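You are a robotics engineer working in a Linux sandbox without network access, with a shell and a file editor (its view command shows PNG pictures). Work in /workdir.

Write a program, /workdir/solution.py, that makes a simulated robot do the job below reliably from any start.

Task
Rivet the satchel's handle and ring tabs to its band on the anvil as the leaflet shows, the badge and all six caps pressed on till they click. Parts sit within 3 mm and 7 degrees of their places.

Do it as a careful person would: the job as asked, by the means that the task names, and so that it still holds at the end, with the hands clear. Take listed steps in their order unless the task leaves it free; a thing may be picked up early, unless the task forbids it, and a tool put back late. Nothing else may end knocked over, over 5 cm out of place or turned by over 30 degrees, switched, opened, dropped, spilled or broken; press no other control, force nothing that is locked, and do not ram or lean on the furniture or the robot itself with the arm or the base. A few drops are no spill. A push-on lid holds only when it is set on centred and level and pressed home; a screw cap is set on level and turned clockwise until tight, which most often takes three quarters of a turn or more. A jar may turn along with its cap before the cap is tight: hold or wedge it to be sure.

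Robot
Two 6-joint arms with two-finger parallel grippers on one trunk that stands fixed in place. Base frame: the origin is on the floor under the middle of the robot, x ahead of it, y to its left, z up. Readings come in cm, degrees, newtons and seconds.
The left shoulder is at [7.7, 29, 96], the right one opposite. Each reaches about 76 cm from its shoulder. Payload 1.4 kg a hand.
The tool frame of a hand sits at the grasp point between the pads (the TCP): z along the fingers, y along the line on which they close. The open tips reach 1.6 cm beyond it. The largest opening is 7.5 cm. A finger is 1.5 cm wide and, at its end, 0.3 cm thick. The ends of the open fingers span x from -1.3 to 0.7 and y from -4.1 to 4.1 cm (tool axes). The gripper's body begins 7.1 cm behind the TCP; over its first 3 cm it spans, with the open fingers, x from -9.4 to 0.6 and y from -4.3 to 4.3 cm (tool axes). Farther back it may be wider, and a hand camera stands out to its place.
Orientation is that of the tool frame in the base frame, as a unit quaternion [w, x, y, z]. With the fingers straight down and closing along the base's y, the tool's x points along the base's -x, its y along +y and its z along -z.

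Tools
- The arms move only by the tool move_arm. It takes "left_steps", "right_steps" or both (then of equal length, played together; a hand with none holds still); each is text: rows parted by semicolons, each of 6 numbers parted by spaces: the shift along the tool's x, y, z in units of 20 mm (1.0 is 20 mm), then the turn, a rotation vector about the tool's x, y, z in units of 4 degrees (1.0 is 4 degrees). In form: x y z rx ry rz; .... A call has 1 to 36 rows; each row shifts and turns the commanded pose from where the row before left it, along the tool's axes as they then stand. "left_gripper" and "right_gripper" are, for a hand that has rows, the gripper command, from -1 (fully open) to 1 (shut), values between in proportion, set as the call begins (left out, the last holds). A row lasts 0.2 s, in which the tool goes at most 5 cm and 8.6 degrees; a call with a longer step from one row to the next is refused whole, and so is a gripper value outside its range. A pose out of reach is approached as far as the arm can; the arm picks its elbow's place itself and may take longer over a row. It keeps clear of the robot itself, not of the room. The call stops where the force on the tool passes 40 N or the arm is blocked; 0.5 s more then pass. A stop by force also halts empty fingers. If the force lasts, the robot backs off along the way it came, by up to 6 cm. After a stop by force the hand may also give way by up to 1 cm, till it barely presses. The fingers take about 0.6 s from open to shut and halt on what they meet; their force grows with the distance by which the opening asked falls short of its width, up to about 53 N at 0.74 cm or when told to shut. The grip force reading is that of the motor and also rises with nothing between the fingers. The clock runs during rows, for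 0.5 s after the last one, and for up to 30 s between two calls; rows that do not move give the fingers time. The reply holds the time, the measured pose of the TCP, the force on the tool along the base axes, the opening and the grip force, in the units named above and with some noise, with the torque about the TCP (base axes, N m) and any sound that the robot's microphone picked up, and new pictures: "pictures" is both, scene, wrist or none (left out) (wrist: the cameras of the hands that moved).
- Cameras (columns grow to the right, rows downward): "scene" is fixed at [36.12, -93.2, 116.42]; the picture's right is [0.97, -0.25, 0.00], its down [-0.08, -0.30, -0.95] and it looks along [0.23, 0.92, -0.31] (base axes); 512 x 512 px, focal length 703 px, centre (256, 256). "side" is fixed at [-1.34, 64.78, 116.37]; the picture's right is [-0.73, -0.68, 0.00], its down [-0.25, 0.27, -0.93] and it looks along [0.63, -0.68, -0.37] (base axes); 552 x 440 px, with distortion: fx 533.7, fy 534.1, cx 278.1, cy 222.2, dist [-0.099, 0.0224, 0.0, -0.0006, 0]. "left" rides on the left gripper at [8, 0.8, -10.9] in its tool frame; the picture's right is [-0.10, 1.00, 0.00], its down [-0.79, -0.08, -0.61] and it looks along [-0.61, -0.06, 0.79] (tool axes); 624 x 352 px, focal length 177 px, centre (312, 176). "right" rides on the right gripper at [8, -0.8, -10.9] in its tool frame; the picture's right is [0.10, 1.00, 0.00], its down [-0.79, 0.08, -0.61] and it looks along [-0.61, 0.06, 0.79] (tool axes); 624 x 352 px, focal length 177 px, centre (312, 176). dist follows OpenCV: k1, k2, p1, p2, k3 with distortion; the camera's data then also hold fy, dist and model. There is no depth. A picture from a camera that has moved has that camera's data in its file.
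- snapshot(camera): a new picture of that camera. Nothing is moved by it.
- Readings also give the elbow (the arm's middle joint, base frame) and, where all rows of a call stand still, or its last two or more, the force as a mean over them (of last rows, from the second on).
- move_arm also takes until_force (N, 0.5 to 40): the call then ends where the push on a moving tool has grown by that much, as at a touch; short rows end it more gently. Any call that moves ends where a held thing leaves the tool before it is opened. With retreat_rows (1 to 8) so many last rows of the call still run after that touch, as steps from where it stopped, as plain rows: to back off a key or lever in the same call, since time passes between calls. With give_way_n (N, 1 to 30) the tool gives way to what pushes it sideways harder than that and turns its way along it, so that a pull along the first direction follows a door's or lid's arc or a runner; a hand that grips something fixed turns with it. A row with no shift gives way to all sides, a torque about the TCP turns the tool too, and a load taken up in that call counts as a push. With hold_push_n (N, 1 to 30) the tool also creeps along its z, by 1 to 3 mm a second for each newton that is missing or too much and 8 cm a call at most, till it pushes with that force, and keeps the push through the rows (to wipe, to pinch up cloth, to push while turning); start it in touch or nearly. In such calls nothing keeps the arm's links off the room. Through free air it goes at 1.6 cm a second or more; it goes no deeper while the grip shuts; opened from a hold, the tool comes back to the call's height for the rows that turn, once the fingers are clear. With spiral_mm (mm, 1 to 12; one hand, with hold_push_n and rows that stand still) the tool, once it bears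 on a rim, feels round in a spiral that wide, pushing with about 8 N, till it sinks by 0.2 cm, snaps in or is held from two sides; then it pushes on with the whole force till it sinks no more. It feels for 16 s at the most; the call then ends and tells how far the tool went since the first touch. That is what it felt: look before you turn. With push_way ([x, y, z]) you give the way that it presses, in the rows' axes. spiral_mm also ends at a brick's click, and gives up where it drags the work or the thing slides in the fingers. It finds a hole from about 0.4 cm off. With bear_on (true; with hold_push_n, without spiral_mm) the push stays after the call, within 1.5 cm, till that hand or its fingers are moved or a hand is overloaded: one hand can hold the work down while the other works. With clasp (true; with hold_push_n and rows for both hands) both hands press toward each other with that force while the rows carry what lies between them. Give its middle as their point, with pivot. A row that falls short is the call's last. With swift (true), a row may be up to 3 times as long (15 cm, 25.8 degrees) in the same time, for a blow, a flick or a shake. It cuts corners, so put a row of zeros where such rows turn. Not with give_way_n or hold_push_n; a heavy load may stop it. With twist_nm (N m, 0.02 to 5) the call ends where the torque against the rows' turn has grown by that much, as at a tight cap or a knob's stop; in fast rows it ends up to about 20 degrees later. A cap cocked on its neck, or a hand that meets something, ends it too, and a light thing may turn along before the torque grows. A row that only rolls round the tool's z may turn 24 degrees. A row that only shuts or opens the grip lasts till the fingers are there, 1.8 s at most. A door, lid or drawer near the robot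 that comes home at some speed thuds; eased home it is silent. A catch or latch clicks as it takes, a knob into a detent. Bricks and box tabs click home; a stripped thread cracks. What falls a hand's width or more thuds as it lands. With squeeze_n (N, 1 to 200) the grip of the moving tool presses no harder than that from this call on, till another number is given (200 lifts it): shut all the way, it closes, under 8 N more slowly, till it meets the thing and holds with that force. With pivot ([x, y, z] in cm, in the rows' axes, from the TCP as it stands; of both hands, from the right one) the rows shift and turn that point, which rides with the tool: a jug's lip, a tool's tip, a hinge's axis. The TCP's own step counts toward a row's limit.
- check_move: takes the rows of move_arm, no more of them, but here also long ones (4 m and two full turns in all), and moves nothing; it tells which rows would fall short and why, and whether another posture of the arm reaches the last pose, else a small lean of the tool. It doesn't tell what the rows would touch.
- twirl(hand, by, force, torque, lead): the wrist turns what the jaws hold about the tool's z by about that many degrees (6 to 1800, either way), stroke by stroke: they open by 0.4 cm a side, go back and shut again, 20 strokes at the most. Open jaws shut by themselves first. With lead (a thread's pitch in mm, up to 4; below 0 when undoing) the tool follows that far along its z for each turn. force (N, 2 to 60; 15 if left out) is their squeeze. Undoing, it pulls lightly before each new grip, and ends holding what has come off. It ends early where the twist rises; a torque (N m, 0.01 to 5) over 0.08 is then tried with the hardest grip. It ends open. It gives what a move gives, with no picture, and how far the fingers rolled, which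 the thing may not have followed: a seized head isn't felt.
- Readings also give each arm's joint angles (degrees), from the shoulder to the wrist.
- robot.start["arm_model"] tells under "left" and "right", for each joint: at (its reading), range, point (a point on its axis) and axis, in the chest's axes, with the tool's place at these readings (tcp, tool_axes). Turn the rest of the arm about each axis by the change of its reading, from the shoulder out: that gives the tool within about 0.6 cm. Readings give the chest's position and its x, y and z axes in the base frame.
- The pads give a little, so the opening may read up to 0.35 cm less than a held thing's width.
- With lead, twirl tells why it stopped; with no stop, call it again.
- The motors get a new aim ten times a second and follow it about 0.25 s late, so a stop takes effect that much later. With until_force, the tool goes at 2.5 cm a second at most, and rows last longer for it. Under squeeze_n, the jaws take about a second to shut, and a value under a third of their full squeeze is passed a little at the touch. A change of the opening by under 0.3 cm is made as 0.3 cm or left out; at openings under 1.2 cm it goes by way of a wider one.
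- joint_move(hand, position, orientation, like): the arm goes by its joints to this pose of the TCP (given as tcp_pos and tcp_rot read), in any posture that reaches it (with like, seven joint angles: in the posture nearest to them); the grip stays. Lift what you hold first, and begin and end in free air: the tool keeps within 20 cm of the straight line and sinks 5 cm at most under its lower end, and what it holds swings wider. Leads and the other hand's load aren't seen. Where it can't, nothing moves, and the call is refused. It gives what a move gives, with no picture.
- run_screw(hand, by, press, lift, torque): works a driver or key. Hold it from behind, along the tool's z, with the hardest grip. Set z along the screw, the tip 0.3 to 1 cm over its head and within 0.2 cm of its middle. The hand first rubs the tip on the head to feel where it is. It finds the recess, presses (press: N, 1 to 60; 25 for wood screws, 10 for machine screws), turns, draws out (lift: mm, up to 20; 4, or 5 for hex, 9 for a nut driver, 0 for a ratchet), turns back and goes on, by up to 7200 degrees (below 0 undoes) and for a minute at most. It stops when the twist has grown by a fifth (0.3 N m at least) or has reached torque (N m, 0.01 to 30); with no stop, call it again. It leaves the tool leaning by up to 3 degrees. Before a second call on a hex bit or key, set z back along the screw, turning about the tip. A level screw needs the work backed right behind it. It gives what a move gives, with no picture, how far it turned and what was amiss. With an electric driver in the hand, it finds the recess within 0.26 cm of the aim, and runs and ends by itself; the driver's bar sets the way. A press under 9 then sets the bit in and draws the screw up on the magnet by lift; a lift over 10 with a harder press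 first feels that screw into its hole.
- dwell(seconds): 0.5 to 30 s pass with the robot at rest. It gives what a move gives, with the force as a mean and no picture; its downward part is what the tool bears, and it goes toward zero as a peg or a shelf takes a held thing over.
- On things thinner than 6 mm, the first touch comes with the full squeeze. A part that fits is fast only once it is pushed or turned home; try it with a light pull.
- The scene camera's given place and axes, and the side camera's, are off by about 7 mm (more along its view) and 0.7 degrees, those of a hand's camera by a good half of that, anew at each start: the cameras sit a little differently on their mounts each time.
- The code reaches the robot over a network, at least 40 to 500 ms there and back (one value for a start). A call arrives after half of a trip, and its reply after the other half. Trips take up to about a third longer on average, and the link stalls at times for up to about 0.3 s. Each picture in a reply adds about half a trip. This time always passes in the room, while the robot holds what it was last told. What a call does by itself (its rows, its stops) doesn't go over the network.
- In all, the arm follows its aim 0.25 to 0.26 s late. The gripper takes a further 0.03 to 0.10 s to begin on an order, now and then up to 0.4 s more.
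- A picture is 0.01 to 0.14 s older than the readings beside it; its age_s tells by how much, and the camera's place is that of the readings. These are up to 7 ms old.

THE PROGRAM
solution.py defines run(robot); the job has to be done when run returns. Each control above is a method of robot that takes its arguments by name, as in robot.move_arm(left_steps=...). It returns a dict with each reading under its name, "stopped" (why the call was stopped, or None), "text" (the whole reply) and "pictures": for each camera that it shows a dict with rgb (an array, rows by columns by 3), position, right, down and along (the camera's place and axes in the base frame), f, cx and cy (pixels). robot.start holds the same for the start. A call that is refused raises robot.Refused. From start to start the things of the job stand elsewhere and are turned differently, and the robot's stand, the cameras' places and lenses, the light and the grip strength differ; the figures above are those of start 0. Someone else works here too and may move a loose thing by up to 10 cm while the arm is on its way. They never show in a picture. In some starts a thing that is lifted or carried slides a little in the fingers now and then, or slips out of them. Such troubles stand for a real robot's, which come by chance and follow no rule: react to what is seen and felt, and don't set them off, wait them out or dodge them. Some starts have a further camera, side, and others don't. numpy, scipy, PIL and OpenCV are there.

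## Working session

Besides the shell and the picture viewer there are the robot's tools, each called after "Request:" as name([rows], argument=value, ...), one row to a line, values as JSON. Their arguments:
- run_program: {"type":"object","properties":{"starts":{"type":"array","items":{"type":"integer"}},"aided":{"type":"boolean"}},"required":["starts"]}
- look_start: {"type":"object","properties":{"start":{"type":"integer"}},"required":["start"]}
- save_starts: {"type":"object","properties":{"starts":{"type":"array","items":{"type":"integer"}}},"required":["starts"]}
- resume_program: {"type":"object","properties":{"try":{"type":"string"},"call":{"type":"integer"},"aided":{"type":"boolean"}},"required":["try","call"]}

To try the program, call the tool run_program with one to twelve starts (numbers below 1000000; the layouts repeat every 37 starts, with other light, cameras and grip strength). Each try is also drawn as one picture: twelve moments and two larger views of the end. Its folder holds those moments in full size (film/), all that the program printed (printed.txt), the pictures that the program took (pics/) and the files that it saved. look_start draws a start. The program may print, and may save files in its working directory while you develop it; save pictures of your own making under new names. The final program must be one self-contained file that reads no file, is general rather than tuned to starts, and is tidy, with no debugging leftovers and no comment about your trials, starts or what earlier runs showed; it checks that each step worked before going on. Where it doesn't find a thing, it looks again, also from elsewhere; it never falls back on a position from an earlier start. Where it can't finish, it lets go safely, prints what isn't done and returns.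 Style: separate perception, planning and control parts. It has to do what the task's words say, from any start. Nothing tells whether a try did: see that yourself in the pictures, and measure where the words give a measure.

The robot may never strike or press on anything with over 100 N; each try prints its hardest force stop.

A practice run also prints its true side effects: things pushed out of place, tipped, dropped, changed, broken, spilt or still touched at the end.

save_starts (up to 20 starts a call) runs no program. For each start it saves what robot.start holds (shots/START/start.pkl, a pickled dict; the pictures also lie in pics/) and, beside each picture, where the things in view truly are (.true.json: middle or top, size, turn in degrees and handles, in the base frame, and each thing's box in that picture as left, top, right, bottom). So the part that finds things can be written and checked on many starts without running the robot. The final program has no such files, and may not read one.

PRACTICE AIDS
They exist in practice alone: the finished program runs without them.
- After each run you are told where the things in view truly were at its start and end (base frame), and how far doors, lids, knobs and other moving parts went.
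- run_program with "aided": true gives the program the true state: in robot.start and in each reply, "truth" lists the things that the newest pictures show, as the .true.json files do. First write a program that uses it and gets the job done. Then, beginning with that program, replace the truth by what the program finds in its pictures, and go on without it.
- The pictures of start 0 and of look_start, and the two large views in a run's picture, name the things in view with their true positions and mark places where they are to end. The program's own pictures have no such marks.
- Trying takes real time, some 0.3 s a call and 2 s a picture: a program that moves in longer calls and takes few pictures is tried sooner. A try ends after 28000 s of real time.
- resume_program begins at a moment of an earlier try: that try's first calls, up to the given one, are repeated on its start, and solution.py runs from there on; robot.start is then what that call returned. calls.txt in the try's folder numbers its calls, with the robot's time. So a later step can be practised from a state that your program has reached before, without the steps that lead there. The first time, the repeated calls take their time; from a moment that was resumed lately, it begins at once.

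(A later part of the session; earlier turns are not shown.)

```bash
cd /workdir && cat src/22_parts.py src/23_find.py src/24_scene.py src/25_scene.py
```

```text
# The things of the job, each with its origin in the middle of its underside.
POST_PLACES = np.array([-12.1, -9.6, -7.5, 7.5, 9.6, 12.1])  # along the anvil
ANVIL_PLATE, ANVIL_TOP, BLOCK_TOP, RACK_TOP, STAND_TOP = 0.8, 2.6, 1.2, 2.0, 1.4
DIMPLE_DEPTH, POST_HEAD, POST_LENGTH, STRIP_THICKNESS, BAND_THICKNESS, FOOT_THICKNESS = 0.2, 0.15, 1.55, 0.15, 0.3, 0.35
RING = 1.58  # from a tab's hole, which is its origin, to its ring

ANVIL = Shape("anvil", [
    Piece(prism(rectangle(14.87, 3.19, 0.1), 0, 0.6), DARK),
    Piece(prism(rectangle(14.09, 1.12), 0.6, 2.5)),
    Piece(prism(rectangle(14.09, 1.12, 0.15), 2.5), LIGHT, solid=False),
    *(Piece(prism(circle(0.36, x, y), 0.9), LIGHT, solid=False) for x in (-13.6, 13.6) for y in (-2.2, 2.2))])
BLOCK = Shape("rivet block", [Piece(prism(rectangle(6, 8, 0.2), 0, BLOCK_TOP), RED)])
RACK = Shape("rack", [
    Piece(prism(rectangle(8.9, 6.5), 0, 0.55), RED),
    *(Piece(prism(rectangle(0.45, 6.2) + (x, 0), 0.55, RACK_TOP), ANY) for x in (-5.55, 5.55))])
STAND = Shape("badge stand", [
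    Piece(prism(rectangle(2.41, 1.81), 0, 0.37), RED), Piece(prism(rectangle(0.6, 0.5), 0.37, STAND_TOP))])
STRIP = Shape("strip", [
    Piece(prism(rectangle(13.4, 1.39, 0.6), 0, STRIP_THICKNESS), ANY),
    *holes(POST_PLACES, 0.285, STRIP_THICKNESS, ANY)])
BAND = Shape("band", [
    Piece(prism(rectangle(14.2, 2.03, 1.05), 0, BAND_THICKNESS), RED),
    *holes(POST_PLACES, 0.28, BAND_THICKNESS, DARK), *holes((-1.1, 1.1), 0.2, BAND_THICKNESS, DARK)])
BADGE = Shape("badge", [
    Piece(np.vstack([prism(circle(1, count=24) * (1.98, 0.89), 0, 0.38), prism(circle(1, count=24) * (1.7, 0.7), 0.55)])),
    Piece(prism(circle(1, count=4) * (1.33, 0.525), 0.56), DARK, solid=False)])
POST = Shape("post", [
    Piece(turned((0.53, 0), (0.53, POST_HEAD)), GOLD),
    Piece(turned((0.18, 0.05), (0.18, 1.36), (0.11, POST_LENGTH)), GOLD)])
CAP = Shape("cap", [Piece(turned((0.57, 0), (0.57, 0.65), (0.48, 0.8), (0.3, 0.89), (0.05, 0.93)), GOLD)])
ROUND = (POST, CAP)


def handle_pieces():
    run = np.linspace(-1, 1, 15)
    swell = np.cos(run * np.pi / 2)
    path = np.c_[6.26 * run + 0.49 * np.sin(run * np.pi), 4.46 * swell]
    feet = [Piece(prism(rectangle(2.49, 1.17, 0.6) + (x, 0), 0, FOOT_THICKNESS), DARK) for x in (-8.09, 8.09)]
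    return [*feet, *holes(POST_PLACES[1:5], 0.28, FOOT_THICKNESS, ANY), *tube(path, 0.475 + 0.385 * swell, DARK)]


def tab_pieces():
    bow = np.radians(np.linspace(0, 180, 9))
    path = np.vstack([(1.33, 0.41), np.c_[1.33 * np.cos(bow), 1.53 + 1.3 * np.sin(bow)], (-1.33, 0.41)])
    ring = [Piece(apply(pose(RING * X, 90 * Z), piece.corners), GOLD) for piece in tube(path, [0.17] * 11, GOLD)]
    roll = Piece(apply(pose((RING, 0, 0.43), 90 * X), prism(circle(0.43), -1, 1)), DARK)
    plate = Piece(prism(rectangle(1.26, 1.0, 0.4) + (0.34, 0), 0, FOOT_THICKNESS), DARK)
    return [plate, *holes([0], 0.28, FOOT_THICKNESS, ANY), roll, *ring]


HANDLE, TAB = Shape("handle", handle_pieces()), Shape("ring tab", tab_pieces())


@functools.cache
def gripper(opening, with_camera=True):
    """The gripper in the tool frame."""
    body = list(itertools.product((-9.4, 1.0), (-4.6, 4.6), (-7.1, -16)))
    camera = list(itertools.product((7.6, 10.0), (-2.0, 2.0), (-10.4, -13.6)))
    return Shape("gripper", [Piece(corners) for corners in finger_solids(opening) + [body] + [camera] * with_camera])


def ramp(values, low, high):
    return np.clip((values - low) / (high - low), 0, 1)


# How much each pixel of a view looks like a material, from 0 to 1.
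MATERIALS = {
    "light": lambda c: ramp(c("grey"), 0, 1.1),
    "gold": lambda c: ramp(c("gold"), 0.08, 0.3),
    "brown": lambda c: ramp(c("gold"), -0.04, -0.15) * ramp(c("grey"), 0.75, 0.55) * ramp(c("red"), 0.03, 0.1),
    "orange": lambda c: ramp(c("red"), 0.16, 0.22) * ramp(c("grey"), 0.45, 0.65),
    "wood": lambda c: ramp(abs(c("red") - 0.13), 0.1, 0.04) * ramp(c("gold"), -0.15, -0.05),
    "green": lambda c: ramp(c("red"), 0.0, -0.12) * ramp(c("gold"), 0.05, 0.2),
    "grey": lambda c: ramp(abs(c("red")), 0.07, 0.03) * ramp(c("grey"), 0.5, 0.75),
}


class Plan:
    """Looks down on the table: the views are laid out on a level, in cells of a fixed size."""

    def __init__(self, views, cell=0.25, low=(16, -46), high=(82, 60)):
        self.views, self.cell, self.mosaics = views, cell, {}
        self.grid = np.stack(np.meshgrid(*(np.arange(a, b, cell) for a, b in zip(low, high))), -1)

    def mosaic(self, material, height):
        """How much each cell looks like the material; near views count most."""
        if (material, height) not in self.mosaics:
            points = np.dstack([self.grid, np.full(self.grid.shape[:2], TABLE + height)])
            total = weights = 0
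            for view in self.views:
                pixels = view.project(points)
                weight = sample(view.clear, pixels, cv2.INTER_NEAREST) * norm(points - view.camera[:3, 3]) ** -3.0
                total = total + weight * sample(MATERIALS[material](view.channel), pixels)
                weights = weights + weight
            self.mosaics[material, height] = (total / np.maximum(weights, 1e-9)).astype(np.float32)
        return self.mosaics[material, height]

    def kernel(self, yaw, inside, reach):
        """A patch turned by yaw that averages over the cells where inside(along, across) holds."""
        ticks = np.arange(-int(reach / self.cell), int(reach / self.cell) + 1) * self.cell
        turned = (ticks + 1j * ticks[:, None]) * np.exp(-1j * np.radians(yaw))
        patch = inside(turned.real, turned.imag).astype(np.float32)
        return patch / patch.sum()

    def search(self, terms, yaws, reach, height=0.0, count=1):
        """The best (score, pose) pairs for a pattern of (weight, material, height, inside) terms."""
        scores = np.array([sum(weight * cv2.filter2D(self.mosaic(material, level), -1, self.kernel(yaw, inside, reach),
                                                     borderType=cv2.BORDER_REPLICATE)
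                               for weight, material, level, inside in terms) for yaw in yaws])
        best, found = scores.max(0), []
        for _ in range(count):
            cell = np.unravel_index(best.argmax(), best.shape)
            found.append((best[cell], pose((*self.grid[cell], TABLE + height), yaws[scores[:, *cell].argmax()] * Z)))
            best[norm(self.grid - self.grid[cell]) < 2.5] = -np.inf
        return found


def box(half_length, half_width, x=0.0, y=0.0):
    return lambda along, across: (abs(along - x) < half_length) & (abs(across - y) < half_width)


def rim(inner, outer):
    return lambda along, across: box(*outer)(along, across) & ~box(*inner)(along, across)


def mirrored(inside):
    return lambda along, across: inside(abs(along), abs(across))


# What each kind of thing looks like from above: terms, yaws, reach and height for Plan.search.
PATTERNS = {
    ANVIL: ([(0.5, "light", 2.6, box(13.5, 0.9)), (-2, "light", 0.8, rim((14.2, 1.3), (15, 2.9))),
             (1, "light", 0.8, rim((15.3, 3.3), (16.3, 4.3)))], np.arange(46, 135, 2), 17, 0),
    BLOCK: ([(1, "wood", 1.2, box(5.8, 7.8)), (-1, "wood", 1.2, rim((6.3, 8.3), (8, 10)))], np.arange(0, 180, 3), 13, 0),
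    BAND: ([(1, "orange", 2.3, box(14, 1.8)), (-1, "orange", 2.3, rim((14.4, 2.2), (15.6, 3.2)))],
           np.arange(-90, 90, 2), 16, RACK_TOP),
    HANDLE: ([(0.7, "brown", 0.3, mirrored(box(2.2, 1.0, 8.2))), (0.3, "brown", 4.6, box(2, 0.6)),
              (-0.7, "brown", 0.3, mirrored(lambda a, b: (a > 7) & rim((10.9, 1.5), (11.8, 2.4))(a, b)))],
             np.arange(0, 180, 3), 12.5, 0),
    TAB: ([(0.6, "brown", 0.3, box(0.9, 0.9, 0.1)), (0.3, "gold", 2.7, box(0.2, 0.7, 1.6)),
           (0.3, "gold", 1.4, lambda a, b: box(0.2, 0.2, 1.6, 1.35)(a, abs(b))),
           (-0.6, "brown", 0.3, lambda a, b: (a < 0.8) & rim((1.2, 1.3), (1.8, 1.9))(a, b))], np.arange(0, 360, 10), 2.7, 0),
    BADGE: ([(0.5, "green", 2.15, box(0.55, 0.25)), (0.5, "gold", 2.0, mirrored(box(0.3, 0.35, 1.4))),
             (-0.5, "gold", 2.0, rim((2.1, 1.1), (2.5, 1.7)))], np.arange(0, 180, 7.5), 3.1, STAND_TOP),
}


def refine(body, views, blockers=(), reaches=(3, 2, 1.5)):
    """Fits the body's pose to its outlines; returns the share of them that was found in place."""
    for reach in reaches:
        sightings = [trace(view, body, reach, blockers) for view in views]
        body.covariance = adjust(sightings, [body], tolerance=reach / 2.5)[body]
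    found = sum(np.sum(abs(sighting.linearise()[0]) < 1) for sighting in sightings)
    return found / max(sum(sighting.tried for sighting in sightings), 8)


def best_views(views, place, blockers, count, radius=0.55):
    """The views that show most of a small thing at this place, and largest."""
    probes = place + radius * np.array([X, -X, Y, -Y, Z, 0 * Z])
    merits = [np.mean(view.shows(probes) & ~hidden(view, probes, blockers)) ** 3 * view.scale(place)
              if view.shows(place) else 0 for view in views]
    return [views[i] for i in np.argsort(merits)[::-1][:count] if merits[i] > 0.3 * max(merits)]


def gold_match(body, views):
    """How well a gold body's silhouette explains the gold round it, from 1 down."""
    misfit = total = 1e-6
    bores = []
    for view in views:
        middle = apply(body.pose, body.shape.middle)
        half = int(1.25 * view.scale(middle) * norm(view.rays(view.project(middle))) + 3)
        corner = np.round(view.project(middle)) - half
        drawn = np.zeros((8 * half, 8 * half), np.uint8)
        for piece in body.shape.solids:
            fill(drawn, (view.project(apply(body.pose, piece.corners)) - corner + 0.5) * 4 - 0.5, 255)
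        drawn = cv2.resize(drawn.astype(np.float32) / 255, None, None, 0.25, 0.25, cv2.INTER_AREA)
        drawn = cv2.GaussianBlur(drawn, (0, 0), 0.8)
        pixels = np.dstack(np.meshgrid(*[np.arange(2 * half)] * 2)) + corner
        usable = sample(view.clear, pixels) * (cv2.dilate(drawn, np.ones((5, 5))) > 0.02)
        gold = np.clip((sample(view.channel("gold"), pixels) - 0.05) / 0.38, 0, 1)
        misfit, total = misfit + np.sum(usable * (gold - drawn) ** 2), total + np.sum(usable * drawn ** 2)
        if body.shape is CAP and unit(view.camera[:3, 3] - body.place) @ body.pose[:3, 2] < -0.4:
            face = apply(body.pose, np.vstack([prism(circle(0.44), 0), prism(circle(0.06), 0)]))
            ring, bore = sample(view.channel("grey"), view.project(face)).reshape(2, -1).mean(1)
            bores.append(0.4 * ((ring - bore) / max(ring, 0.1) - 0.12))
    return 1 - misfit / total + np.sum(bores) / len(views)


# Each way that a post or cap can rest: the turn of its axis from upright, the height of its
# origin, and the point of its axis that looks like its middle.
RESTS = [(POST, 0, 0.0, 0.45), (POST, 106, 0.53, 0.5), (CAP, 0, 0.0, 0.45), (CAP, 90, 0.6, 0.45),
         (CAP, 180, 0.95, 0.45)]


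def identify(place, level, views, blockers, rests=RESTS):
    """The post or cap, resting on this level, that best explains the gold at this place."""
    best = (-np.inf, None)
    for shape, tilt, height, middle in rests:
        options = []
        for yaw in np.arange(0, 360, 22.5) if tilt % 180 else [0]:
            guess = pose(turn=yaw * Z) @ pose(turn=tilt * Y)
            guess[:3, 3] = *(place - middle * guess[:3, 2])[:2], level + height
            options.append(Body(shape, guess, (1, 1, 0.03, 0, 0, 20 * (tilt % 180 > 0))))
        body = max(options, key=lambda option: gold_match(option, views))
        refine(body, views, blockers, (2, 1.5, 1.5))
        best = max(best, (gold_match(body, views) - 0.015 * (tilt > 0), body), key=lambda pair: pair[0])
    return best


def level_at(place, supports):
    """The height of the top of whatever lies under this place."""
    level = TABLE
    for body in supports:
        inward = inverse(body.pose)
        for piece in body.shape.solids:
            start, end = apply(inward, [(*place[:2], TABLE + 10), (*place[:2], TABLE)])
            level = max(level, TABLE + 10 * (1 - piece.crossed(start, end[None], 0)[0]))
    return TABLE + ANVIL_PLATE if abs(level - TABLE - 0.58) < 0.05 else level


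def find_rivets(views, supports, blockers, known=()):
    """All posts and caps that the views show, besides the known ones."""
    spots = [(view, pixel) for view in views for pixel in gold_spots(view)]
    spots.sort(key=lambda spot: -spot[0].scale(spot[0].on_level(spot[1], TABLE)))
    found, tried = [], [apply(body.pose, body.shape.middle) for body in known]
    for view, pixel in spots:
        if any(norm(view.project(place) - pixel) < 0.7 * view.scale(place) for place in tried):
            continue
        best = (0.17, None, None, None)
        for level in TABLE + np.array([0, ANVIL_PLATE, BLOCK_TOP, ANVIL_TOP]):
            place = view.on_level(pixel, level + 0.45)
            if abs(level_at(place, supports) - level) < 0.2:
                seeing = best_views(views, place, blockers, 6)
                golds = [sample(other.channel("gold"), other.project(place)) for other in seeing]
                if len(seeing) > 1 and np.percentile(golds, 30) > best[0]:
                    best = (np.percentile(golds, 30), place, level, seeing)
        _, place, level, seeing = best
        if place is not None:
            place = triangulate(seeing, place)
            tried.append(place)
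            score, body = identify(place, level, seeing, blockers)
            if score > 0.6 and all(norm(body.place - other.place) > 0.7 for other in (*found, *known)):
                body.score = score
                found.append(body)
    return found


def triangulate(views, place):
    """Moves a place on its level to the middle of the gold that the views show round it."""
    ticks = np.linspace(-0.8, 0.8, 17)
    around = np.dstack([*np.meshgrid(ticks, ticks), np.zeros((17, 17))]).reshape(-1, 3)
    for _ in range(2):
        gold = np.mean([np.clip(sample(view.channel("gold"), view.project(place + around)), 0, 0.4)
                        for view in views], 0)
        weight = np.maximum(gold - 0.5 * gold.max(), 0) + 1e-9
        place = place + weight @ around / weight.sum()
    return place




def fit_fingers(eye, views):
    """Finds where the fingers are in the camera's axes, from their dark outlines."""
    fingers = Body(None, np.eye(4), [0.4] * 3 + [0.25] * 3)
    fingers.holder = eye
    for reach in (10, 6, 3, 2, 1.5):
        sightings = []
        for view in views:
            view.clear = np.ones_like(view.clear)
            fingers.shape = Shape("fingers", [Piece(solid, DARK) for solid in finger_solids(view.opening)[:4]])
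            sightings.append(trace(view, fingers, reach))
            sightings[-1].noise = np.where(sightings[-1].points[:, 2] > -3, sightings[-1].noise, np.inf)
        adjust(sightings, [fingers], tolerance=reach / 2.5)
    eye.grip = eye.grip @ fingers.pose
    for view in views:
        view.update()
        view.clear = view.beside_gripper()


class Scene:
    """What is known to be where: fixtures, loose parts, and the parts already in their places."""

    def __init__(self):
        self.anvil = None
        self.fixtures, self.loose, self.placed = [], [], []

    def bodies(self, *excepted):
        return [body for body in self.fixtures + self.loose + self.placed if body not in excepted]

    def standing(self, *excepted):
        return [body for body in self.bodies(*excepted) if body.holder is None]

    def height_near(self, place, reach=18):
        """The top of the highest thing round a place."""
        return max(apply(body.pose, body.shape.corners)[:, 2].max() for body in [self.anvil] + self.standing()
                   if body is self.anvil or norm(body.place - place) < reach + body.shape.radius)

    def on_anvil(self, along=0.0, height=0.0, yaw=0.0):
        return self.anvil.pose @ pose((along, 0, ANVIL_TOP + height), yaw * Z)


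def match_of(sighting):
    """The share of an outline that was found where the body's pose puts it."""
    return np.sum(abs(sighting.linearise()[0]) < 1) / max(sighting.tried, 8)


class Watch:
    """The views of one approach, fitted together with everything that they show."""

    def __init__(self, scene, unsure=()):
        self.scene, self.views, self.sightings = scene, [], []
        self.free = scene.standing(scene.anvil, *unsure)
        for body in self.free:
            body.expect((0.12, 0.12, 0.01, 0, 0, 0 if body.shape in (POST, CAP) else 0.4))

    def add(self, view):
        blockers = self.scene.bodies()
        shown = [self.scene.anvil] + [
            body for body in self.free if body.holder is None and (
                body.shape.radius > 5 or view.shows(body.place) and view.scale(body.place) > 5.5)]
        self.views.append(view)
        for reach in (3, 2, 1.5):
            fresh = [trace(view, body, reach, blockers) for body in shown]
            fresh = [sighting for sighting in fresh if len(sighting.points) > max(0.4 * sighting.tried, 2)]
            shown = [sighting.body for sighting in fresh]
            seen = [body for body in self.free if any(s.body is body for s in self.sightings + fresh)]
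            adjust(self.sightings + fresh, seen, self.views, tolerance=reach / 2.5)
        self.sightings += fresh
        return view
```

```bash
cd /workdir && cat src/30_plan.py src/40_arm.py
```

```text
# =============================================================================================
# Planning
# =============================================================================================

TIP_CORNERS = np.array([-0.52, 0.7])  # the x of the two corners of a finger's tip
LOOKING = 5.0  # the opening of a hand that only looks


class Grasp:
    """A pose of the fingers on a part, the width that they hold, and how far they open for it."""

    def __init__(self, fingers, width, opening, cost=0.0, squeeze=30):
        self.fingers, self.width, self.opening, self.cost, self.squeeze = fingers, width, opening, cost, squeeze
        self.point_in_part = apply(fingers, FINGER_END * Z)


def pinch(point, yaw, tilt, pad_x, pad_height=0.0, lean=0.0):
    """The pose of fingers that have this point of their pads at the given point."""
    return pointing(point, yaw, tilt, lean) @ pose((-pad_x, 0, pad_height - FINGER_END))


def pinch_down_to(level, along, yaw, tilt, lean=0.0):
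    """The pose of fingers whose lowest corner is on this level, beside the given x."""
    pad_x = np.interp(tilt, (-15, 5), (0.0, 0.35))
    rise = np.max((TIP_CORNERS - pad_x) * np.sin(np.radians(tilt)))
    return pinch((along, 0, level + rise), yaw, tilt, pad_x, 0, lean)


def tilt_cost(tilt):
    return ((tilt - 5) / 30) ** 2


@functools.cache
def grasps_of(shape):
    """The ways to hold a part for putting it in its place."""
    tilts, round_about = np.arange(-15, 46, 5), np.arange(0, 360, 15)
    if shape is POST:
        return [Grasp(pinch_down_to(0.62, 0, yaw, tilt), 0.36, 1.8, tilt_cost(tilt))
                for yaw in round_about for tilt in tilts]
    if shape is CAP:
        return [Grasp(pinch_down_to(0.14, 0, yaw, tilt), 1.14, 2.3, tilt_cost(tilt))
                for yaw in round_about for tilt in tilts]
    if shape in (STRIP, BAND):
        width = np.ptp(shape.corners[:, 1])
        return [Grasp(pinch_down_to(-0.45, along, yaw, tilt), width, width + 1.4, tilt_cost(tilt) + (along / 5) ** 2)
                for yaw in (0, 180) for tilt in tilts for along in np.arange(-11, 11.1)]
    if shape is HANDLE:
        return [Grasp(pinch((0, 0, 4.46), yaw, tilt, 0, 0.9, lean), 1.72, 3.6, tilt_cost(tilt) + (lean / 20) ** 2)
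                for yaw in (0, 180) for tilt in tilts for lean in np.arange(-45, 46, 7.5)]
    if shape is TAB:
        return ([Grasp(pinch((RING, 0, 1.7), yaw, tilt, 0.1), 0.34, 1.8, tilt_cost(tilt))
                 for yaw in (-90, 90) for tilt in tilts]
                + [Grasp(pinch_down_to(0.45, RING, yaw, tilt), 3.0, 4.4, 1 + tilt_cost(tilt))
                   for yaw in (0, 180) for tilt in tilts])
    return [Grasp(pinch_down_to(0.02, 0, yaw, tilt), width, width + 1.4, cost + tilt_cost(tilt))
            for yaws, width, cost in (((0, 180), 1.76, 0), ((-90, 90), 3.92, 3)) for yaw in yaws for tilt in tilts]


@functools.cache
def pushes_on(shape):
    """The ways to set the edge of the shut fingertips on the top of a part."""
    top = shape.corners[:, 2].max() * Z
    return [Grasp(pinch(top, yaw, tilt, 0.62), 0, 0, ((tilt - 12) / 12) ** 2)
            for yaw in range(0, 360, 15) for tilt in range(8, 41, 4)]


def clearance(fingers, opening, obstacles):
    """The least gap between the gripper and the obstacles, up to 1.5 cm."""
    hand = gripper(round(opening, 1))
    edges = apply(fingers, hand.edges)
    gap = 1.5
    for body in obstacles:
        near = edges[norm(edges - apply(body.pose, body.shape.middle)) < body.shape.radius + 1.5]
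        if len(near):
            gap = min(gap, body.shape.distance(apply(inverse(body.pose), near)),
                      hand.distance(apply(inverse(fingers) @ body.pose, body.shape.edges)))
    return gap


def strain(eye, fingers):
    """How awkward each of these poses is for the arm; infinite where it is out of reach."""
    kinematics = eye.kinematics
    cost = 0
    for rise in (0, 2.5):
        joints = kinematics.joints(shifted(fingers, rise * Z - eye.errors[16:])) - eye.errors[:6]
        room = kinematics.margins(joints) - [5, 5, 16, 4, 4, 4]
        cost = cost + np.where(room.min(-1) > 0, np.sum(np.maximum(1 - room / [15, 15, 40, 15, 15, 15], 0) ** 2
                                                        * [1, 1, 2.5, 1, 1, 1], -1), np.inf)
    corners = gripper(2.0).corners
    heights = fingers[..., 2, :3] @ corners.T + fingers[..., 2, 3:] - TABLE
    wanted = np.interp(FINGER_END - corners[:, 2], (0, 6), (0.08, 0.45))
    return np.where(np.all(heights > wanted, -1), cost, np.inf)


class Transfer:
    """One carry of a part: the hand, its grasp, and the pose at which it lets go."""

    def __init__(self, eye, grasp, goal, cost):
        self.eye, self.grasp, self.goal, self.cost = eye, grasp, goal, cost


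def transfers(eyes, start, goals, grasps, obstacles, goal_costs=0):
    """Yields the ways to carry a part from start to one of the goals, about the best first."""
    crowdings = {}

    def crowding(fingers, opening):
        key = opening, fingers.round(2).tobytes()
        if key not in crowdings:
            gap = min(clearance(shifted(fingers, rise * Z), opening, obstacles) for rise in (0, 1.2))
            crowdings[key] = 6 * max(1 - gap / 0.6, 0) ** 2 if gap > 0.02 else np.inf
        return crowdings[key]

    options = []
    for eye in eyes:
        holds = np.array([grasp.fingers for grasp in grasps])
        costs = strain(eye, start @ holds) + [grasp.cost for grasp in grasps]
        usable = np.flatnonzero(np.isfinite(costs))
        costs = costs[usable] + strain(eye, np.array(goals)[:, None] @ holds[usable]) + np.reshape(goal_costs, (-1, 1))
        options += [(costs[k, j], eye, grasps[usable[j]], goals[k]) for k, j in np.argwhere(np.isfinite(costs))]
    options.sort(key=lambda option: option[0])
    waiting = []
    for cost, eye, grasp, goal in options:
        while waiting and waiting[-1].cost <= cost:
            yield waiting.pop()
        cost += crowding(start @ grasp.fingers, grasp.opening)
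        if np.isfinite(cost):
            cost += crowding(goal @ grasp.fingers, grasp.width + 0.3)
        if np.isfinite(cost):
            waiting = sorted([*waiting, Transfer(eye, grasp, goal, cost)], key=lambda transfer: -transfer.cost)
    yield from reversed(waiting)


def view_poses(eye, place, obstacles, apart_from=()):
    """Yields poses from which a camera sees a place closely, and from other sides than the given views."""
    poses = np.array([pointing(place + (4.6 - 0.02 * tilt) * Z, yaw, tilt) @ pose(-beyond * np.array(
        [np.cos(np.radians(tilt)), 0, -np.sin(np.radians(tilt))]))
        for yaw in range(0, 360, 15) for tilt in range(0, 41, 10) for beyond in (1.5, 3.5, 6)])
    cameras = poses @ inverse(eye.grip)
    sights = place - cameras[:, :3, 3]
    costs = strain(eye, poses) + (norm(sights) / 9) ** 2 + 4 * unit(sights)[:, 2] ** 2
    costs[dot(unit(sights), cameras[:, :3, 2]) < 0.82] = np.inf
    for view in apart_from:
        costs += 8 * np.maximum(unit(sights * [1, 1, 0]) @ unit((place - view.camera[:3, 3]) * [1, 1, 0]), 0) ** 2
    for k in np.argsort(costs):
        if np.isfinite(costs[k]) and clearance(poses[k], LOOKING, obstacles) > 1.2:
            yield costs[k], poses[k]


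# =============================================================================================
# Control
# =============================================================================================


class Arm:
    """Moves one arm. Targets are true poses of the fingers; the aim is what the motors are told."""

    COMPLIANCE = np.array([0.65, 0.65, 0.67, 4.9, 4.7, 4.7])  # degrees per N m
    BACKLASH = np.array([0.11, 0, 0, 0, 0, 0])  # of the joints that no weight holds to one side
    TRAVEL_HEIGHT = TABLE + 12.0

    def __init__(self, robot, hand):
        self.robot, self.hand = robot, hand
        self.eye = Eye(hand, robot.start)
        self.kinematics = self.eye.kinematics
        self.drift = np.zeros(6)  # the slack of the joints in the latest picture
        self.joints = self.kinematics.joints(read_tool(robot.start, hand))
        self.snaps = 0
        self.note(robot.start)
        self.aim = self.kinematics.tool(self.joints)

    def note(self, reply):
        self.reply = reply
        motors = self.kinematics.joints(read_tool(reply, self.hand))
        self.eye.lash = np.clip(self.joints - motors, -self.BACKLASH, self.BACKLASH)
        self.joints = motors + self.eye.lash
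        self.opening = reply[self.hand + "_grip_width"]
        self.force = np.array(reply.get(self.hand + "_mean force", reply[self.hand + "_ft_force"]))
        self.snaps += any(line.startswith("heard") and ("snap" in line or "click" in line)
                          for line in reply.get("text", "").splitlines())

    @property
    def fingers(self):
        return self.eye.fingers(self.joints + self.drift)

    def command(self, target):
        """The aim at which an arm without friction would have its fingers at the target."""
        return self.kinematics.tool(self.eye.joints_for(target) - self.drift)

    def row(self, aim):
        """The row that takes the aim there, rounded as the robot rounds it."""
        step = inverse(self.aim) @ aim
        shift, turn = step[:3, 3].round(2), turn_of(step).round(2)
        if max(norm(shift), norm(turn)) < 0.025:
            return "0 0 0 0 0 0"
        self.aim = self.aim @ pose(shift, turn)
        return " ".join("%g" % value for value in np.r_[shift / 2, turn / 4])

    def play(self, aims, rest=2, opening=None, look=False, **options):
        """Plays the aims, one a row, and rests for some rows; tells whether all were played."""
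        aims = [*aims, *[aims[-1] if aims else self.aim] * rest]
        if opening is not None:
            options[self.hand + "_gripper"] = float(np.clip(1 - opening / 3.75, -1, 1))
        for first in range(0, len(aims), 36):
            if look and first + 36 >= len(aims):
                options["pictures"] = "wrist"
            options[self.hand + "_steps"] = ";".join(self.row(aim) for aim in aims[first:first + 36])
            self.note(self.robot.move_arm(**options))
            if self.reply["stopped"] or "out of reach" in self.reply["text"]:
                self.follow()
                return False
        return True

    def follow(self, gain=1.0):
        """Counts the aim as being where the arm is, so that later moves make up for its lag."""
        self.aim = nudged(self.aim, gain * twist_between(self.aim, self.kinematics.tool(self.joints)))

    def way(self, start, end, pace=3.0):
        """Aims that lead from start to end with all joints turning evenly; pace is in cm a row."""
        first, last = self.kinematics.joints(start), self.kinematics.joints(end)
        twist = twist_between(start, end)
        count = int(max(norm(twist[:3]) / pace, norm(twist[3:]) / 5.5, abs(last - first).max() / 5.5)) + 1
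        return [self.kinematics.tool(first + (last - first) * (k + 1) / count) for k in range(count)]

    def line(self, start, end, pace=1.0):
        """Aims that lead from start to end in a straight line."""
        twist = twist_between(start, end)
        count = int(max(norm(twist[:3]) / pace, norm(twist[3:]) / 5)) + 1
        return [nudged(start, twist * (k + 1) / count) for k in range(count)]

    def raised(self, aim, height):
        """The aim lifted to at least this height, and drawn in if that is out of reach."""
        aim = shifted(aim, max(height - aim[2, 3], 0) * Z)
        inward = unit((self.kinematics.base - aim[:3, 3]) * [1, 1, 0])
        for _ in range(40):
            if self.kinematics.joints(aim)[2] > 30:
                break
            aim = shifted(aim, 0.25 * inward)
        return aim

    def travel(self, target, height=TRAVEL_HEIGHT, **options):
        """Goes up, across and down to the target."""
        end = self.command(target)
        if norm(end[:2, 3] - self.aim[:2, 3]) < 1.5 and norm(turn_of(end @ inverse(self.aim))) < 8:
            return self.play(self.line(self.aim, end), **options)
        up, over = self.raised(self.aim, height), self.raised(end, height)
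        across = [self.raised(aim, height) for aim in self.way(up, over)]
        return self.play(self.line(self.aim, up, 2.0) + across + self.line(over, end, 1.5), **options)

    def reach(self, target, gain=0.0, pace=0.5, **options):
        """Goes straight to the target, making up for this share of the present lag."""
        self.follow(gain)
        return self.play(self.line(self.aim, self.command(target), pace), **options)

    def settle(self, target, points, across, height=0.08, tries=8):
        """Shifts about until points of the tool frame are near their places at the target."""
        for attempt in range(tries + 1):
            errors = apply(self.fingers, points) - apply(target, points)
            slack = 1 + 0.1 * attempt
            if norm(errors[:, :2]).max() < across * slack and abs(errors[:, 2]).max() < height * slack:
                return True
            if attempt < tries:
                self.reach(target, 0.5)
        return False

    def lift(self, height, **options):
        return self.play(self.line(self.aim, shifted(self.aim, height * Z), 0.5), **options)

    def grip(self, opening, squeeze=200, **options):
        """Shuts or opens the fingers and gives them time."""
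        self.play([], rest=8 if opening == 0 else 4, opening=opening, squeeze_n=squeeze, **options)

    def pushing(self, target, point, force):
        """The aim at which the fingers stay at the target while they push down on a point."""
        joints = self.eye.joints_for(target) - self.drift
        _, axes, pivots = self.kinematics.chain(joints)
        torques = np.cross(axes, point - self.eye.errors[16:] - pivots) @ (-0.01 * force * Z)
        return self.kinematics.tool(joints + self.COMPLIANCE * torques)

    def touch(self, target, point, force, clear=0.3, **options):
        """Hops onto the target and leans lightly on a point there."""
        above, down = self.command(shifted(target, clear * Z)), self.command(target)
        rise = shifted(self.aim, max(above[2, 3] + 0.2 - self.aim[2, 3], 0) * Z)
        self.play([rise, *self.line(rise, above, 0.4), *self.line(above, down, 0.2),
                   *self.line(down, self.pushing(target, point, force), 0.25)], **options)

    def press(self, target, point, force):
        """Pushes down on a point with this force and eases off again; tells whether it snapped."""
        snaps = self.snaps
        forces = np.r_[np.linspace(2, force - 1.5, int(force / 3) + 1), force - 1, force - 0.5, force,
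                       np.linspace(force, 0, int(force / 4) + 2)[1:]]
        self.play([self.pushing(target, point, each) for each in forces])
        print('   press', force, self.fingers[:3, 3] - target[:3, 3], self.force, said(self))  #D
        return self.snaps > snaps

    def allow_for(self, error):
        """Makes later moves end less far by this twist, as far as it is level."""
        self.aim = nudged(self.aim, error * [1, 1, 0, 0, 0, 1])

    def view(self):
        if self.hand not in self.reply["pictures"]:
            self.play([], rest=1, look=True)
        return View(self.eye, self.reply)
```

```bash
cd /workdir && cat src/50_hands.py dev/harness.py dev/xlib.py dev/x4.py dev/x1.py
```

```text
class Trouble(Exception):
    """A step did not work, but may when it is tried again."""


class Hands:
    """Takes parts up and sets them down, with the pictures guiding the arms."""

    def __init__(self, robot, scene):
        self.scene = scene
        self.arms = {hand: Arm(robot, hand) for hand in ("right", "left")}
        self.arm = self.watch = self.held = self.transfer = None

    def use(self, eye):
        """Makes this eye's arm the working one, and takes the other out of its way."""
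        if self.arm is not None and self.arm.eye is not eye:
            side = -self.arm.kinematics.sign
            self.arm.travel(pointing((24, 42 * side, 98), 20 * side))
        self.arm = self.arms[eye.hand]
        return self.arm

    def see(self):
        view = self.watch.add(self.arm.view())
        self.arm.drift = view.slack.copy()
        VV.append(view)  #D
        return view

    def visit(self, target, unsure=(), **options):
        """Goes to the target and has a first look from there."""
        self.arm.travel(target, look=True, **options)
        self.watch = Watch(self.scene, unsure)
        return self.see()

    def look_round(self, place, count, unsure=(), views=()):
        """Adds near views of a place from different sides until there are so many."""
        views = list(views)
        while len(views) < count:
            options = [(cost + 3 * (arm is not self.arm), arm, target) for arm in self.arms.values()
                       for cost, target in itertools.islice(view_poses(arm.eye, place, self.scene.standing(), views), 1)]
            if not options:
                break
            _, arm, target = min(options, key=lambda option: option[0])
            self.use(arm.eye).travel(target, self.scene.height_near(place) + 4, opening=LOOKING, look=True)
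            if not views:
                self.watch = Watch(self.scene, unsure)
            views.append(self.see())
        return views

    def pick(self, body, transfer):
        arm, grasp = self.use(transfer.eye), transfer.grasp
        turn = 0 if body.shape in ROUND else 4

        def above(height):
            return shifted(body.pose @ grasp.fingers, height * Z)

        p0 = body.pose.copy()  #D
        views = [self.visit(above(3), [body], opening=grasp.opening)]
        body.expect((1, 1, 0.02, 0, 0, turn))
        q = refine(body, views, self.scene.bodies(), (6, 4, 3, 2, 1.5))
        arm.reach(above(2), 1)
        arm.reach(above(1.2), 0.6, look=True)
        views.append(self.see())
        q2 = refine(body, views, self.scene.bodies(), (2, 1.5))
        arm.reach(above(0.5), 0.5)
        arm.reach(above(0), 0.4)
        arm.settle(above(0), [FINGER_END * Z], 0.12)
        print(' at grasp q %.2f %.2f' % (q, q2), twist_between(p0, body.pose), 'err', twist_between(above(0), arm.fingers))  #D
        arm.grip(0, grasp.squeeze, look=True)
        view = self.see()
        held = inverse(view.fingers) @ body.pose
        body.pose, body.holder = shifted(held, -apply(held, grasp.point_in_part)[1] * Y), arm.eye
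        self.held, self.transfer = body, transfer
        print(' shut w', arm.opening, 'vs plan', twist_between(inverse(grasp.fingers), body.pose), said(arm))  #D
        self.check_hold(view)
        arm.lift(2.5)

    def check_hold(self, view):
        body = self.held
        p0 = body.pose.copy()  #D
        body.expect((0.1, 0.03, 0.06, 1, 2, 0) if body.shape in ROUND else (0.1, 0.03, 0.08, 0.5, 0.7, 0.5))
        q = refine(body, [view], self.scene.bodies(), (3, 2, 1.5))
        print('  in hand q %.2f' % q, twist_between(p0, body.pose), 'w', self.arm.opening)  #D

    def carrying(self, goal):
        """The pose of the fingers that brings the held part to the goal."""
        body, transfer = self.held, self.transfer
        fingers = goal @ inverse(body.pose)
        if body.shape in ROUND:
            spin = turn_of(transfer.goal @ transfer.grasp.fingers @ inverse(fingers)) @ goal[:3, 2]
            fingers = goal @ pose(turn=spin * Z) @ inverse(body.pose)
        return fingers

    def come_down(self, goal, height):
        """Brings the held part down to this height over goal() in short steps, learning the arm's lag."""
        for step, extra in enumerate((1.0, 0.6, 0.3, 0.0)):
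            self.arm.reach(self.carrying(shifted(goal(), (height + extra) * Z)), max(1 / (step + 1), 0.4), look=step == 2)
            if step == 2:
                self.check_hold(self.see())

    def touch(self, goal, points=(0 * Z,), sink=0.0, **options):
        """Sets the held part down lightly at the goal, or as much lower as it may sink; returns how
        far its points then are from the goal."""
        target = self.carrying(goal)
        self.arm.touch(shifted(target, -sink * Z), goal[:3, 3], max(2.2 - 4.5 * sink, 0), 0.3 + sink, **options)
        errors = apply(self.arm.fingers @ self.held.pose, points) - apply(target @ self.held.pose, points)
        self.arm.allow_for(0.25 * twist_between(target, self.arm.fingers))
        print('   touch', errors.ravel(), self.arm.force, said(self.arm))  #D
        return errors

    def trust_level(self, level):
        """Slides the held part along the camera's line of sight until its origin is on this level."""
        fingers, body = self.arm.fingers, self.held
        place = apply(fingers, body.place)
        ray = place - (fingers @ inverse(self.arm.eye.grip))[:3, 3]
        shift = ray * np.clip(level - place[2], -0.3, 0.3) / min(ray[2], -0.35 * norm(ray))
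        print('   ray shift', shift)  #D
        body.pose = shifted(body.pose, (*shift[:2], level - place[2]) @ fingers[:3, :3])

    def feel_for(self, entry, depth, beside, points=(0 * Z,)):
        """Dabs round entry() until the held part sinks by this depth. If that is little, a dab
        beside the entry tells first how high the part stands when it has missed."""
        for first in range(0, 32, 8):
            self.come_down(lambda: shifted(entry(), beside), 0.4)
            if norm(beside):
                self.touch(shifted(entry(), beside), look=True)
                self.check_hold(self.see())
                self.trust_level(entry()[2, 3])
            for attempt in range(first, first + 8):
                turn = 2.4 * attempt
                offset = 0.035 * np.sqrt(attempt) * np.array([np.cos(turn), np.sin(turn), 0])
                if self.touch(shifted(entry(), offset), points, 1.8 * depth)[:, 2].max() < -depth:
                    return
        raise Trouble("it does not go in")

    def let_go(self):
        arm, body = self.arm, self.held
        body.pose, body.holder, self.held = arm.fingers @ body.pose, None, None
        arm.reach(shifted(arm.fingers, 0.1 * Z), opening=self.transfer.grasp.width + 0.9, rest=3)
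        arm.lift(3)

    def press_home(self, body):
        """Presses on a part with the shut fingertips, harder each time, until it snaps."""
        push = next(transfers([arm.eye for arm in self.arms.values()], body.pose, [body.pose],
                              pushes_on(body.shape), self.scene.standing(body)))
        arm = self.use(push.eye)
        spot = apply(push.goal, body.shape.corners[:, 2].max() * Z) - push.goal[:3, 3]

        def above(height):
            return shifted(push.goal @ push.grasp.fingers, body.place - push.goal[:3, 3] + height * Z)

        self.visit(above(2.5), opening=0, squeeze_n=30)
        for step, height in enumerate((1.6, 1.1, 0.7)):
            arm.reach(above(height), 1 / (step + 1), look=step == 1)
            if step == 1:
                self.see()
        for _ in range(5):
            arm.touch(above(0), body.place + spot, 2.2)
            error = twist_between(above(0), arm.fingers)
            print('   on top', error[:3], arm.force)  #D
            if norm(error[:2]) < 0.15:
                break
            arm.allow_for(0.4 * error)
        target = shifted(above(0), error[:3])
        snapped = any(arm.press(target, body.place + spot, force) for force in FORCES)
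        arm.lift(2.5)
        return snapped

# ---- dev harness ----
import pickle as _pk, os as _os, time as _time, traceback as _tb, glob as _glob
np.set_printoptions(precision=2,suppress=True,linewidth=200)
class Recorder:
    def __init__(s, robot, n0=0):
        s.r = robot; s.start = robot.start; s.Refused = robot.Refused; s.log = [('start', {}, s.slim(robot.start))]; s.n=n0
    def slim(s, o):
        o = dict(o); o['pictures'] = {k: dict(v, rgb=cv2.imencode('.png', v['rgb'])[1]) for k, v in o.get('pictures', {}).items()}
        return o
    def __getattr__(s, name):
        if name.startswith('__'): raise AttributeError(name)
        f = getattr(s.r, name)
        def call(**k):
            s.n+=1
            try: o = f(**k)
            except s.Refused as e:
                s.log.append((name, k, {'refused': str(e)})); raise
            s.log.append((name, k, s.slim(o))); return o
        return call
    def save(s): _pk.dump(s.log, open('log.pkl', 'wb'))
def _shapes(): return {k:v for k,v in globals().items() if isinstance(v,Shape) and k.isupper()}
class _P(_pk.Pickler):
    def persistent_id(s,o):
        if isinstance(o,Shape):
            for k,v in _shapes().items():
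                if v is o: return ('shape',k)
        if isinstance(o,type) and globals().get(o.__name__) is o and o.__module__==Eye.__module__: return ('class',o.__name__)
        if isinstance(o,Recorder): return ('robot',)
        if isinstance(o,np.ndarray) and o.shape[:2]==(352,624):
            if o.dtype!=np.uint8: return ('none',)
            return ('png',id(o),cv2.imencode('.png',o)[1].tobytes())
        if isinstance(o,np.ndarray) and o.size>300000: return ('none',)
def dump(obj,f): _P(open(f,'wb')).dump(obj)
def load(f,robot=None):
    class U(_pk.Unpickler):
        def persistent_load(s,p):
            if p[0] in('shape','class'): return globals()[p[1]]
            if p[0]=='png': return cv2.imdecode(np.frombuffer(p[2],np.uint8),-1)
            return robot if p[0]=='robot' else None
    return U(open(f,'rb')).load()
View.__getstate__=lambda s:dict(s.__dict__,channels={})
def resume(robot,f):
    robot=Recorder(robot); S=load('/workdir/runs/'+f,robot); robot.n=S['n']; return robot,S
def reaching(arm,place,tilt,roll=0): return pointing(place,heading(np.asarray(place)-arm.kinematics.base),tilt)@pose(turn=roll*Z)
def tips(F,x=0.0,h=0.0): return F@pose((-x,0,-(FINGER_END-h)))
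def said(a): return [l for l in a.reply['text'].split('\n') if not l.startswith(('left','right','chest','time','stops so')) or 'reach' in l]
import builtins as _b
def dprint(*a,**k):
    with open('dev.txt','a') as f: _b.print(*a,file=f,**k)
print=dprint
VV=[]
def TR(a,name,near):
    L=[t for t in a.reply.get('truth',[]) if name in t['name']]
    if not L: return None
    t=min(L,key=lambda t:norm(np.array(t['centre'])-near)); return t['centre'],t.get('yaw'),t.get('tilt')
def save(robot,H,f='state.pkl'): w,H.watch=H.watch,None; dump(dict(H=H,n=robot.n),f); H.watch=w; print('saved',f,'call',robot.n)
def cont(robot,f):
    robot,S=resume(robot,f)
    for a in S['H'].arms.values():
        if not hasattr(a,'snaps'): a.snaps=0; a.eye.lash=np.zeros(6)
    return robot,S['H']
def plan(H,b,goals,grasps=None):
    t=next(transfers([a.eye for a in H.arms.values()],b.pose,goals,grasps or grasps_of(b.shape),H.scene.standing(b)),None)
    if t is None: print('NO PLAN',b.shape.name,b.place); return
    G=b.pose@t.grasp.fingers; print('PLAN',b.shape.name,b.place,t.eye.hand,'cost %.1f tilt %.0f az %.0f ->%.0f'%(t.cost,angle_between(G[:3,2],-Z),heading(G[:3,1])-90,heading((t.goal@t.grasp.fingers)[:3,1])-90),t.grasp.point_in_part); return t
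def posts_truth(a): return [(t['centre'],t['tilt']) for t in a.reply.get('truth',[]) if 'post' in t['name']]
def along(sc,b): return apply(inverse(sc.anvil.pose),b.place)[0]
def fix_posts(H):
    sc=H.scene; P=sorted([b for b in sc.placed if b.shape is POST],key=lambda b:along(sc,b))
    for grp in ((5,4,3),(0,1,2)):
        for k in range(4):
            vs=H.look_round(sc.on_anvil(POST_PLACES[grp[1]],.5)[:3,3],3,[P[i] for i in grp]); bad=[]
            for i in grp:
                b=P[i]; goal=sc.on_anvil(POST_PLACES[i],-DIMPLE_DEPTH); b.pose=goal.copy(); b.expect((.3,.3,.1,15,15,0)); q=refine(b,vs,sc.bodies(),(5,4,3,2,1.5,1.5))
                e=twist_between(goal,b.pose); print(' POST',i,'q %.2f'%q,e,TR(H.arm,'post',b.place),[round(v.scale(b.place)) for v in vs])
                if norm(e[3:5])>7: bad.append(i)
                else: b.pose=pose(b.place*[1,1,0]+goal[2,3]*Z); b.expect((.3,.3,0,0,0,0)); refine(b,vs,sc.bodies(),(2,1.5))
            if not bad: break
            for i in bad:
                b=P[i]; t=plan(H,b,[sc.on_anvil(POST_PLACES[i],-DIMPLE_DEPTH,y) for y in range(0,360,15)])
                H.pick(b,t); H.visit(H.carrying(shifted(t.goal,2.5*Z)))
                H.feel_for(lambda:shifted(t.goal,DIMPLE_DEPTH*Z),.11,-.45*np.sign(POST_PLACES[i])*sc.anvil.pose[:3,0]); H.let_go()
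def over_posts(sc,goal,idx):
    P=sorted([b for b in sc.placed if b.shape is POST],key=lambda b:along(sc,b))
    off=np.array([P[i].place-sc.on_anvil(POST_PLACES[i])[:3,3] for i in idx])*[1,1,0]; u=POST_PLACES[list(idx)]
    yaw=np.degrees(u@(off@sc.anvil.pose[:3,1])/(u@u)) if len(idx)>1 else 0
    return nudged(goal,np.r_[off.mean(0),0,0,yaw])
def thread(H,shape,u,h,yaws,idx,drop,b=None):
    sc=H.scene; b=b or [b for b in sc.loose if b.shape is shape][0]
    t=plan(H,b,[sc.on_anvil(u,h,y) for y in yaws]); H.pick(b,t)
    side=sc.anvil.pose[:3,1]*np.sign(sc.anvil.pose[0,1])*(2.5 if shape in(STRIP,BAND) else 0)
    H.check_hold(H.visit(H.carrying(shifted(t.goal,3*Z+side))))
    pts=np.outer([POST_PLACES[idx[0]]-u,POST_PLACES[idx[-1]]-u],X)
    H.feel_for(lambda:shifted(over_posts(sc,t.goal,idx),(1.35-h)*Z),.25,0*Z,pts)
    H.arm.reach(H.carrying(shifted(over_posts(sc,t.goal,idx),drop*Z)),look=True); print(' before release',twist_between(t.goal,H.arm.fingers@b.pose),H.arm.force,TR(H.arm,shape.name,t.goal[:3,3]),posts_truth(H.arm))
    H.let_go(); sc.loose.remove(b); sc.placed.append(b); b.pose=over_posts(sc,t.goal,idx); verify(H,b,t.goal)
def verify(H,b,goal):
    sc=H.scene; vs=H.look_round(goal[:3,3],2,[b]); b.expect((.3,.3,.3,3,3,3)); q=refine(b,vs,sc.bodies(),(5,4,3,2,1.5))
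    print(' RESULT',b.shape.name,'q %.2f'%q,twist_between(goal,b.pose),TR(H.arm,b.shape.name,b.place),posts_truth(H.arm),'call',H.arm.robot.n)
def press_test(H,b,goal,name):
    a=H.arm; T=a.fingers; p=apply(T,b.place); c0=a.clicks
    for f in (4,7,10,14,18,22,26,30,34):
        a.press(T,p,f); print('   press',f,(a.fingers@b.pose)[:3,3]-goal[:3,3],turn_of(a.fingers@inverse(T)),a.force,said(a))
        if a.clicks>c0: break
    a.press(T,p,0); a.play([],rest=1,look=True); print('   relaxed',(a.fingers@b.pose)[:3,3]-goal[:3,3],a.force,TR(a,name,goal[:3,3])); H.check_hold(H.see())
def badge(H):
    sc=H.scene; b=[b for b in sc.loose if b.shape is BADGE][0]; band=[b for b in sc.placed if b.shape is BAND][0]
    t=plan(H,b,[sc.on_anvil(0,.45,y) for y in (0,180)]); H.pick(b,t); H.check_hold(H.visit(H.carrying(shifted(t.goal,3*Z))))
    flip=pose((0,0,.3),(180*(band.pose[:3,0]@t.goal[:3,0]<0))*Z); goal=lambda:band.pose@flip
    H.come_down(lambda:shifted(goal(),.3*Z),.4)
    for off in (.4*X,0*X,0*X,0*X,0*X,0*X,0*X): H.touch(shifted(goal(),.3*Z+off),np.outer([-1.1,1.1],X))
    press_test(H,b,goal(),'badge'); H.let_go(); sc.loose.remove(b); sc.placed.append(b); verify(H,b,goal())
def cap(H,i,n=8):
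    sc=H.scene; g=sc.on_anvil(POST_PLACES[i],.8); b=min([b for b in sc.loose if b.shape is CAP],key=lambda b:norm(b.place-g[:3,3]))
    t=plan(H,b,[sc.on_anvil(POST_PLACES[i],.8,y) for y in range(0,360,15)]); H.pick(b,t); H.check_hold(H.visit(H.carrying(shifted(t.goal,3*Z))))
    goal=lambda:over_posts(sc,t.goal,[i]); side=.4*X
    H.come_down(lambda:shifted(goal(),.55*Z+side),.4); H.touch(shifted(goal(),.55*Z+side),look=True); H.check_hold(H.see()); H.trust_level(goal()[2,3]+.55)
    for k in range(n):
        e=H.touch(shifted(goal(),.55*Z),sink=.15)
        if k>3 and e[0,2]<-.1: break
    press_test(H,b,goal(),'cap'); H.let_go(); sc.loose.remove(b); sc.placed.append(b); verify(H,b,goal())
FORCES=(10,15,20,25,29,33,37,41,45,50,55)
def run(robot):
    robot,H=cont(robot,'026_start4/state.pkl'); sc=H.scene; H.held=None
    st=[b for b in sc.placed if b.shape is STRIP][0]; sc.placed.remove(st); sc.fixtures.append(Body(STRIP,pose((52.35,-6.6,74),91*Z)))
    try:
        band=[b for b in sc.placed if b.shape is BAND][0]; band.pose[2,3]-=.15; verify(H,band,band.pose.copy())
        b=[b for b in sc.loose if b.shape is BADGE][0]
        t=plan(H,b,[sc.on_anvil(0,.7,y) for y in (0,180)]); H.pick(b,t); H.check_hold(H.visit(H.carrying(shifted(t.goal,3*Z))))
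        flip=pose((0,0,.3),(180*(band.pose[:3,0]@t.goal[:3,0]<0))*Z); goal=lambda:band.pose@flip
        H.come_down(lambda:shifted(goal(),.3*Z+.4*X),.4); H.touch(shifted(goal(),.3*Z+.4*X),look=True); H.check_hold(H.see()); H.trust_level(goal()[2,3]+.3)
        print(goal()[:3,3],(H.arm.fingers@b.pose)[:3,3],TR(H.arm,'badge',goal()[:3,3]),TR(H.arm,'band',goal()[:3,3]))
        for k in range(20):
            e=H.touch(shifted(goal(),.3*Z+.025*k**.5*np.array([np.cos(2.4*k),np.sin(2.4*k),0])),np.outer([-1.1,1.1],X),.1,look=True); p=(H.arm.fingers@b.pose)[:3,3]-goal()[:3,3]; H.see()
            print(p,(H.arm.fingers@b.pose)[:3,3]-goal()[:3,3],TR(H.arm,'badge',goal()[:3,3]),TR(H.arm,'band',goal()[:3,3])[0])
            if e[:,2].max()<-.08: break
        H.let_go(); sc.loose.remove(b); sc.placed.append(b); verify(H,b,goal()); print(H.press_home(b)); verify(H,b,goal())
        i=5; g=sc.on_anvil(POST_PLACES[i],.8); b=min([b for b in sc.loose if b.shape is CAP],key=lambda b:norm(b.place-g[:3,3]))
        t=plan(H,b,[sc.on_anvil(POST_PLACES[i],.8,y) for y in range(0,360,15)]); H.pick(b,t); H.check_hold(H.visit(H.carrying(shifted(t.goal,3*Z))))
        goal=lambda:over_posts(sc,t.goal,[i]); H.feel_for(lambda:shifted(goal(),.6*Z),.17,.4*X)
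        H.let_go(); sc.loose.remove(b); sc.placed.append(b); verify(H,b,goal()); print(H.press_home(b)); verify(H,b,goal()); print(H.press_home(b)); verify(H,b,goal())
    finally: dump(VV,'views.pkl'); save(robot,H)

TOUR={'right':[(30,-20,96,20,0,0),(40,-10,92,10,0,0),(48,-13,89,20,14,0),(42,-10,87,70,5,0),(42,-27,88,80,5,0),(36,-18,90,30,0,24),(36,-16,89,20,0,-24),(38,-14,88,-45,0,0),(25,-12,88,0,-8,0),(27,-28,88,-10,0,0)],
      'left':[(30,18,96,-20,0,0),(40,10,92,-10,0,0),(48,13,89,-20,14,0),(42,10,87,-70,5,0),(44,29,88,-70,5,0),(36,18,90,-30,0,-24),(36,16,89,-20,0,24),(38,20,88,45,0,0),(25,12,88,0,-8,0),(29,32,88,10,0,0)]}
def park(a): a.play(a.way(pointing((24,42*-a.kinematics.sign,98),20*-a.kinematics.sign)))
def run(robot):
    robot=Recorder(robot)
    A={h:Arm(robot,h) for h in('left','right')}; V=[]; park(A['left'])
    for h in('right','left'):
        a=A[h]
        for x,y,z,*r in TOUR[h]:
            T=pointing((x,y,z),*r); a.play(a.way(T)+[T]*2,look=True); V.append(a.view())
        park(a); fit_fingers(a.eye,V[-10:])
    eyes=[a.eye for a in A.values()]; flat=(1,1,0,0,0,4)
    marks,S=calibrate_on_spots(V); an=Body(ANVIL,Plan(V,.25,(22,-36),(72,42)).search(*PATTERNS[ANVIL])[0][1],flat); refine(an,V,reaches=(4,3))
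    for r in (3,2,1.5): adjust(S+[trace(v,an,r,noise=1) for v in V],[an]+marks,V,eyes,tolerance=r/3)
    P=Plan(V,.2); B=[an]
    for sh,n in((BLOCK,1),(BAND,1),(HANDLE,1),(TAB,2),(BADGE,1)):
        for sc,F in P.search(*PATTERNS[sh],n): B.append(Body(sh,F,flat))
    band=B[2].pose; side=np.sign(band[1,1]); B[6].pose[2,3]=75.42; B[6].expect(flat); badge=B[6].pose
    B+=[Body(STRIP,band@pose((0,6.7*side,0)),flat),Body(RACK,band@pose((0,3.25*side,-2)),flat),Body(STAND,badge@pose((0,0,-1.42)),flat)]
    for b in B[1:]: refine(b,V,B,(4,3,2))
    big=[B[0],B[1],B[2],B[3],B[7]]
    for r in (2,1.5): adjust(S+[trace(v,b,r,B,noise=1) for v in V for b in big],big+marks,V,eyes,tolerance=r/3)
    for b in B[4:7]+B[8:]: refine(b,V,B,(2,1.5))
    R=find_rivets(V,B[:2],B[:8])
    for b in B+R: print(b.shape.name,b.place,round(heading(b.pose[:3,0])),round(b.pose[2,2],1))
    dump(dict(A=A,V=V,B=B,R=R,n=robot.n),'state.pkl'); print('n',robot.n)
    robot.save()
```

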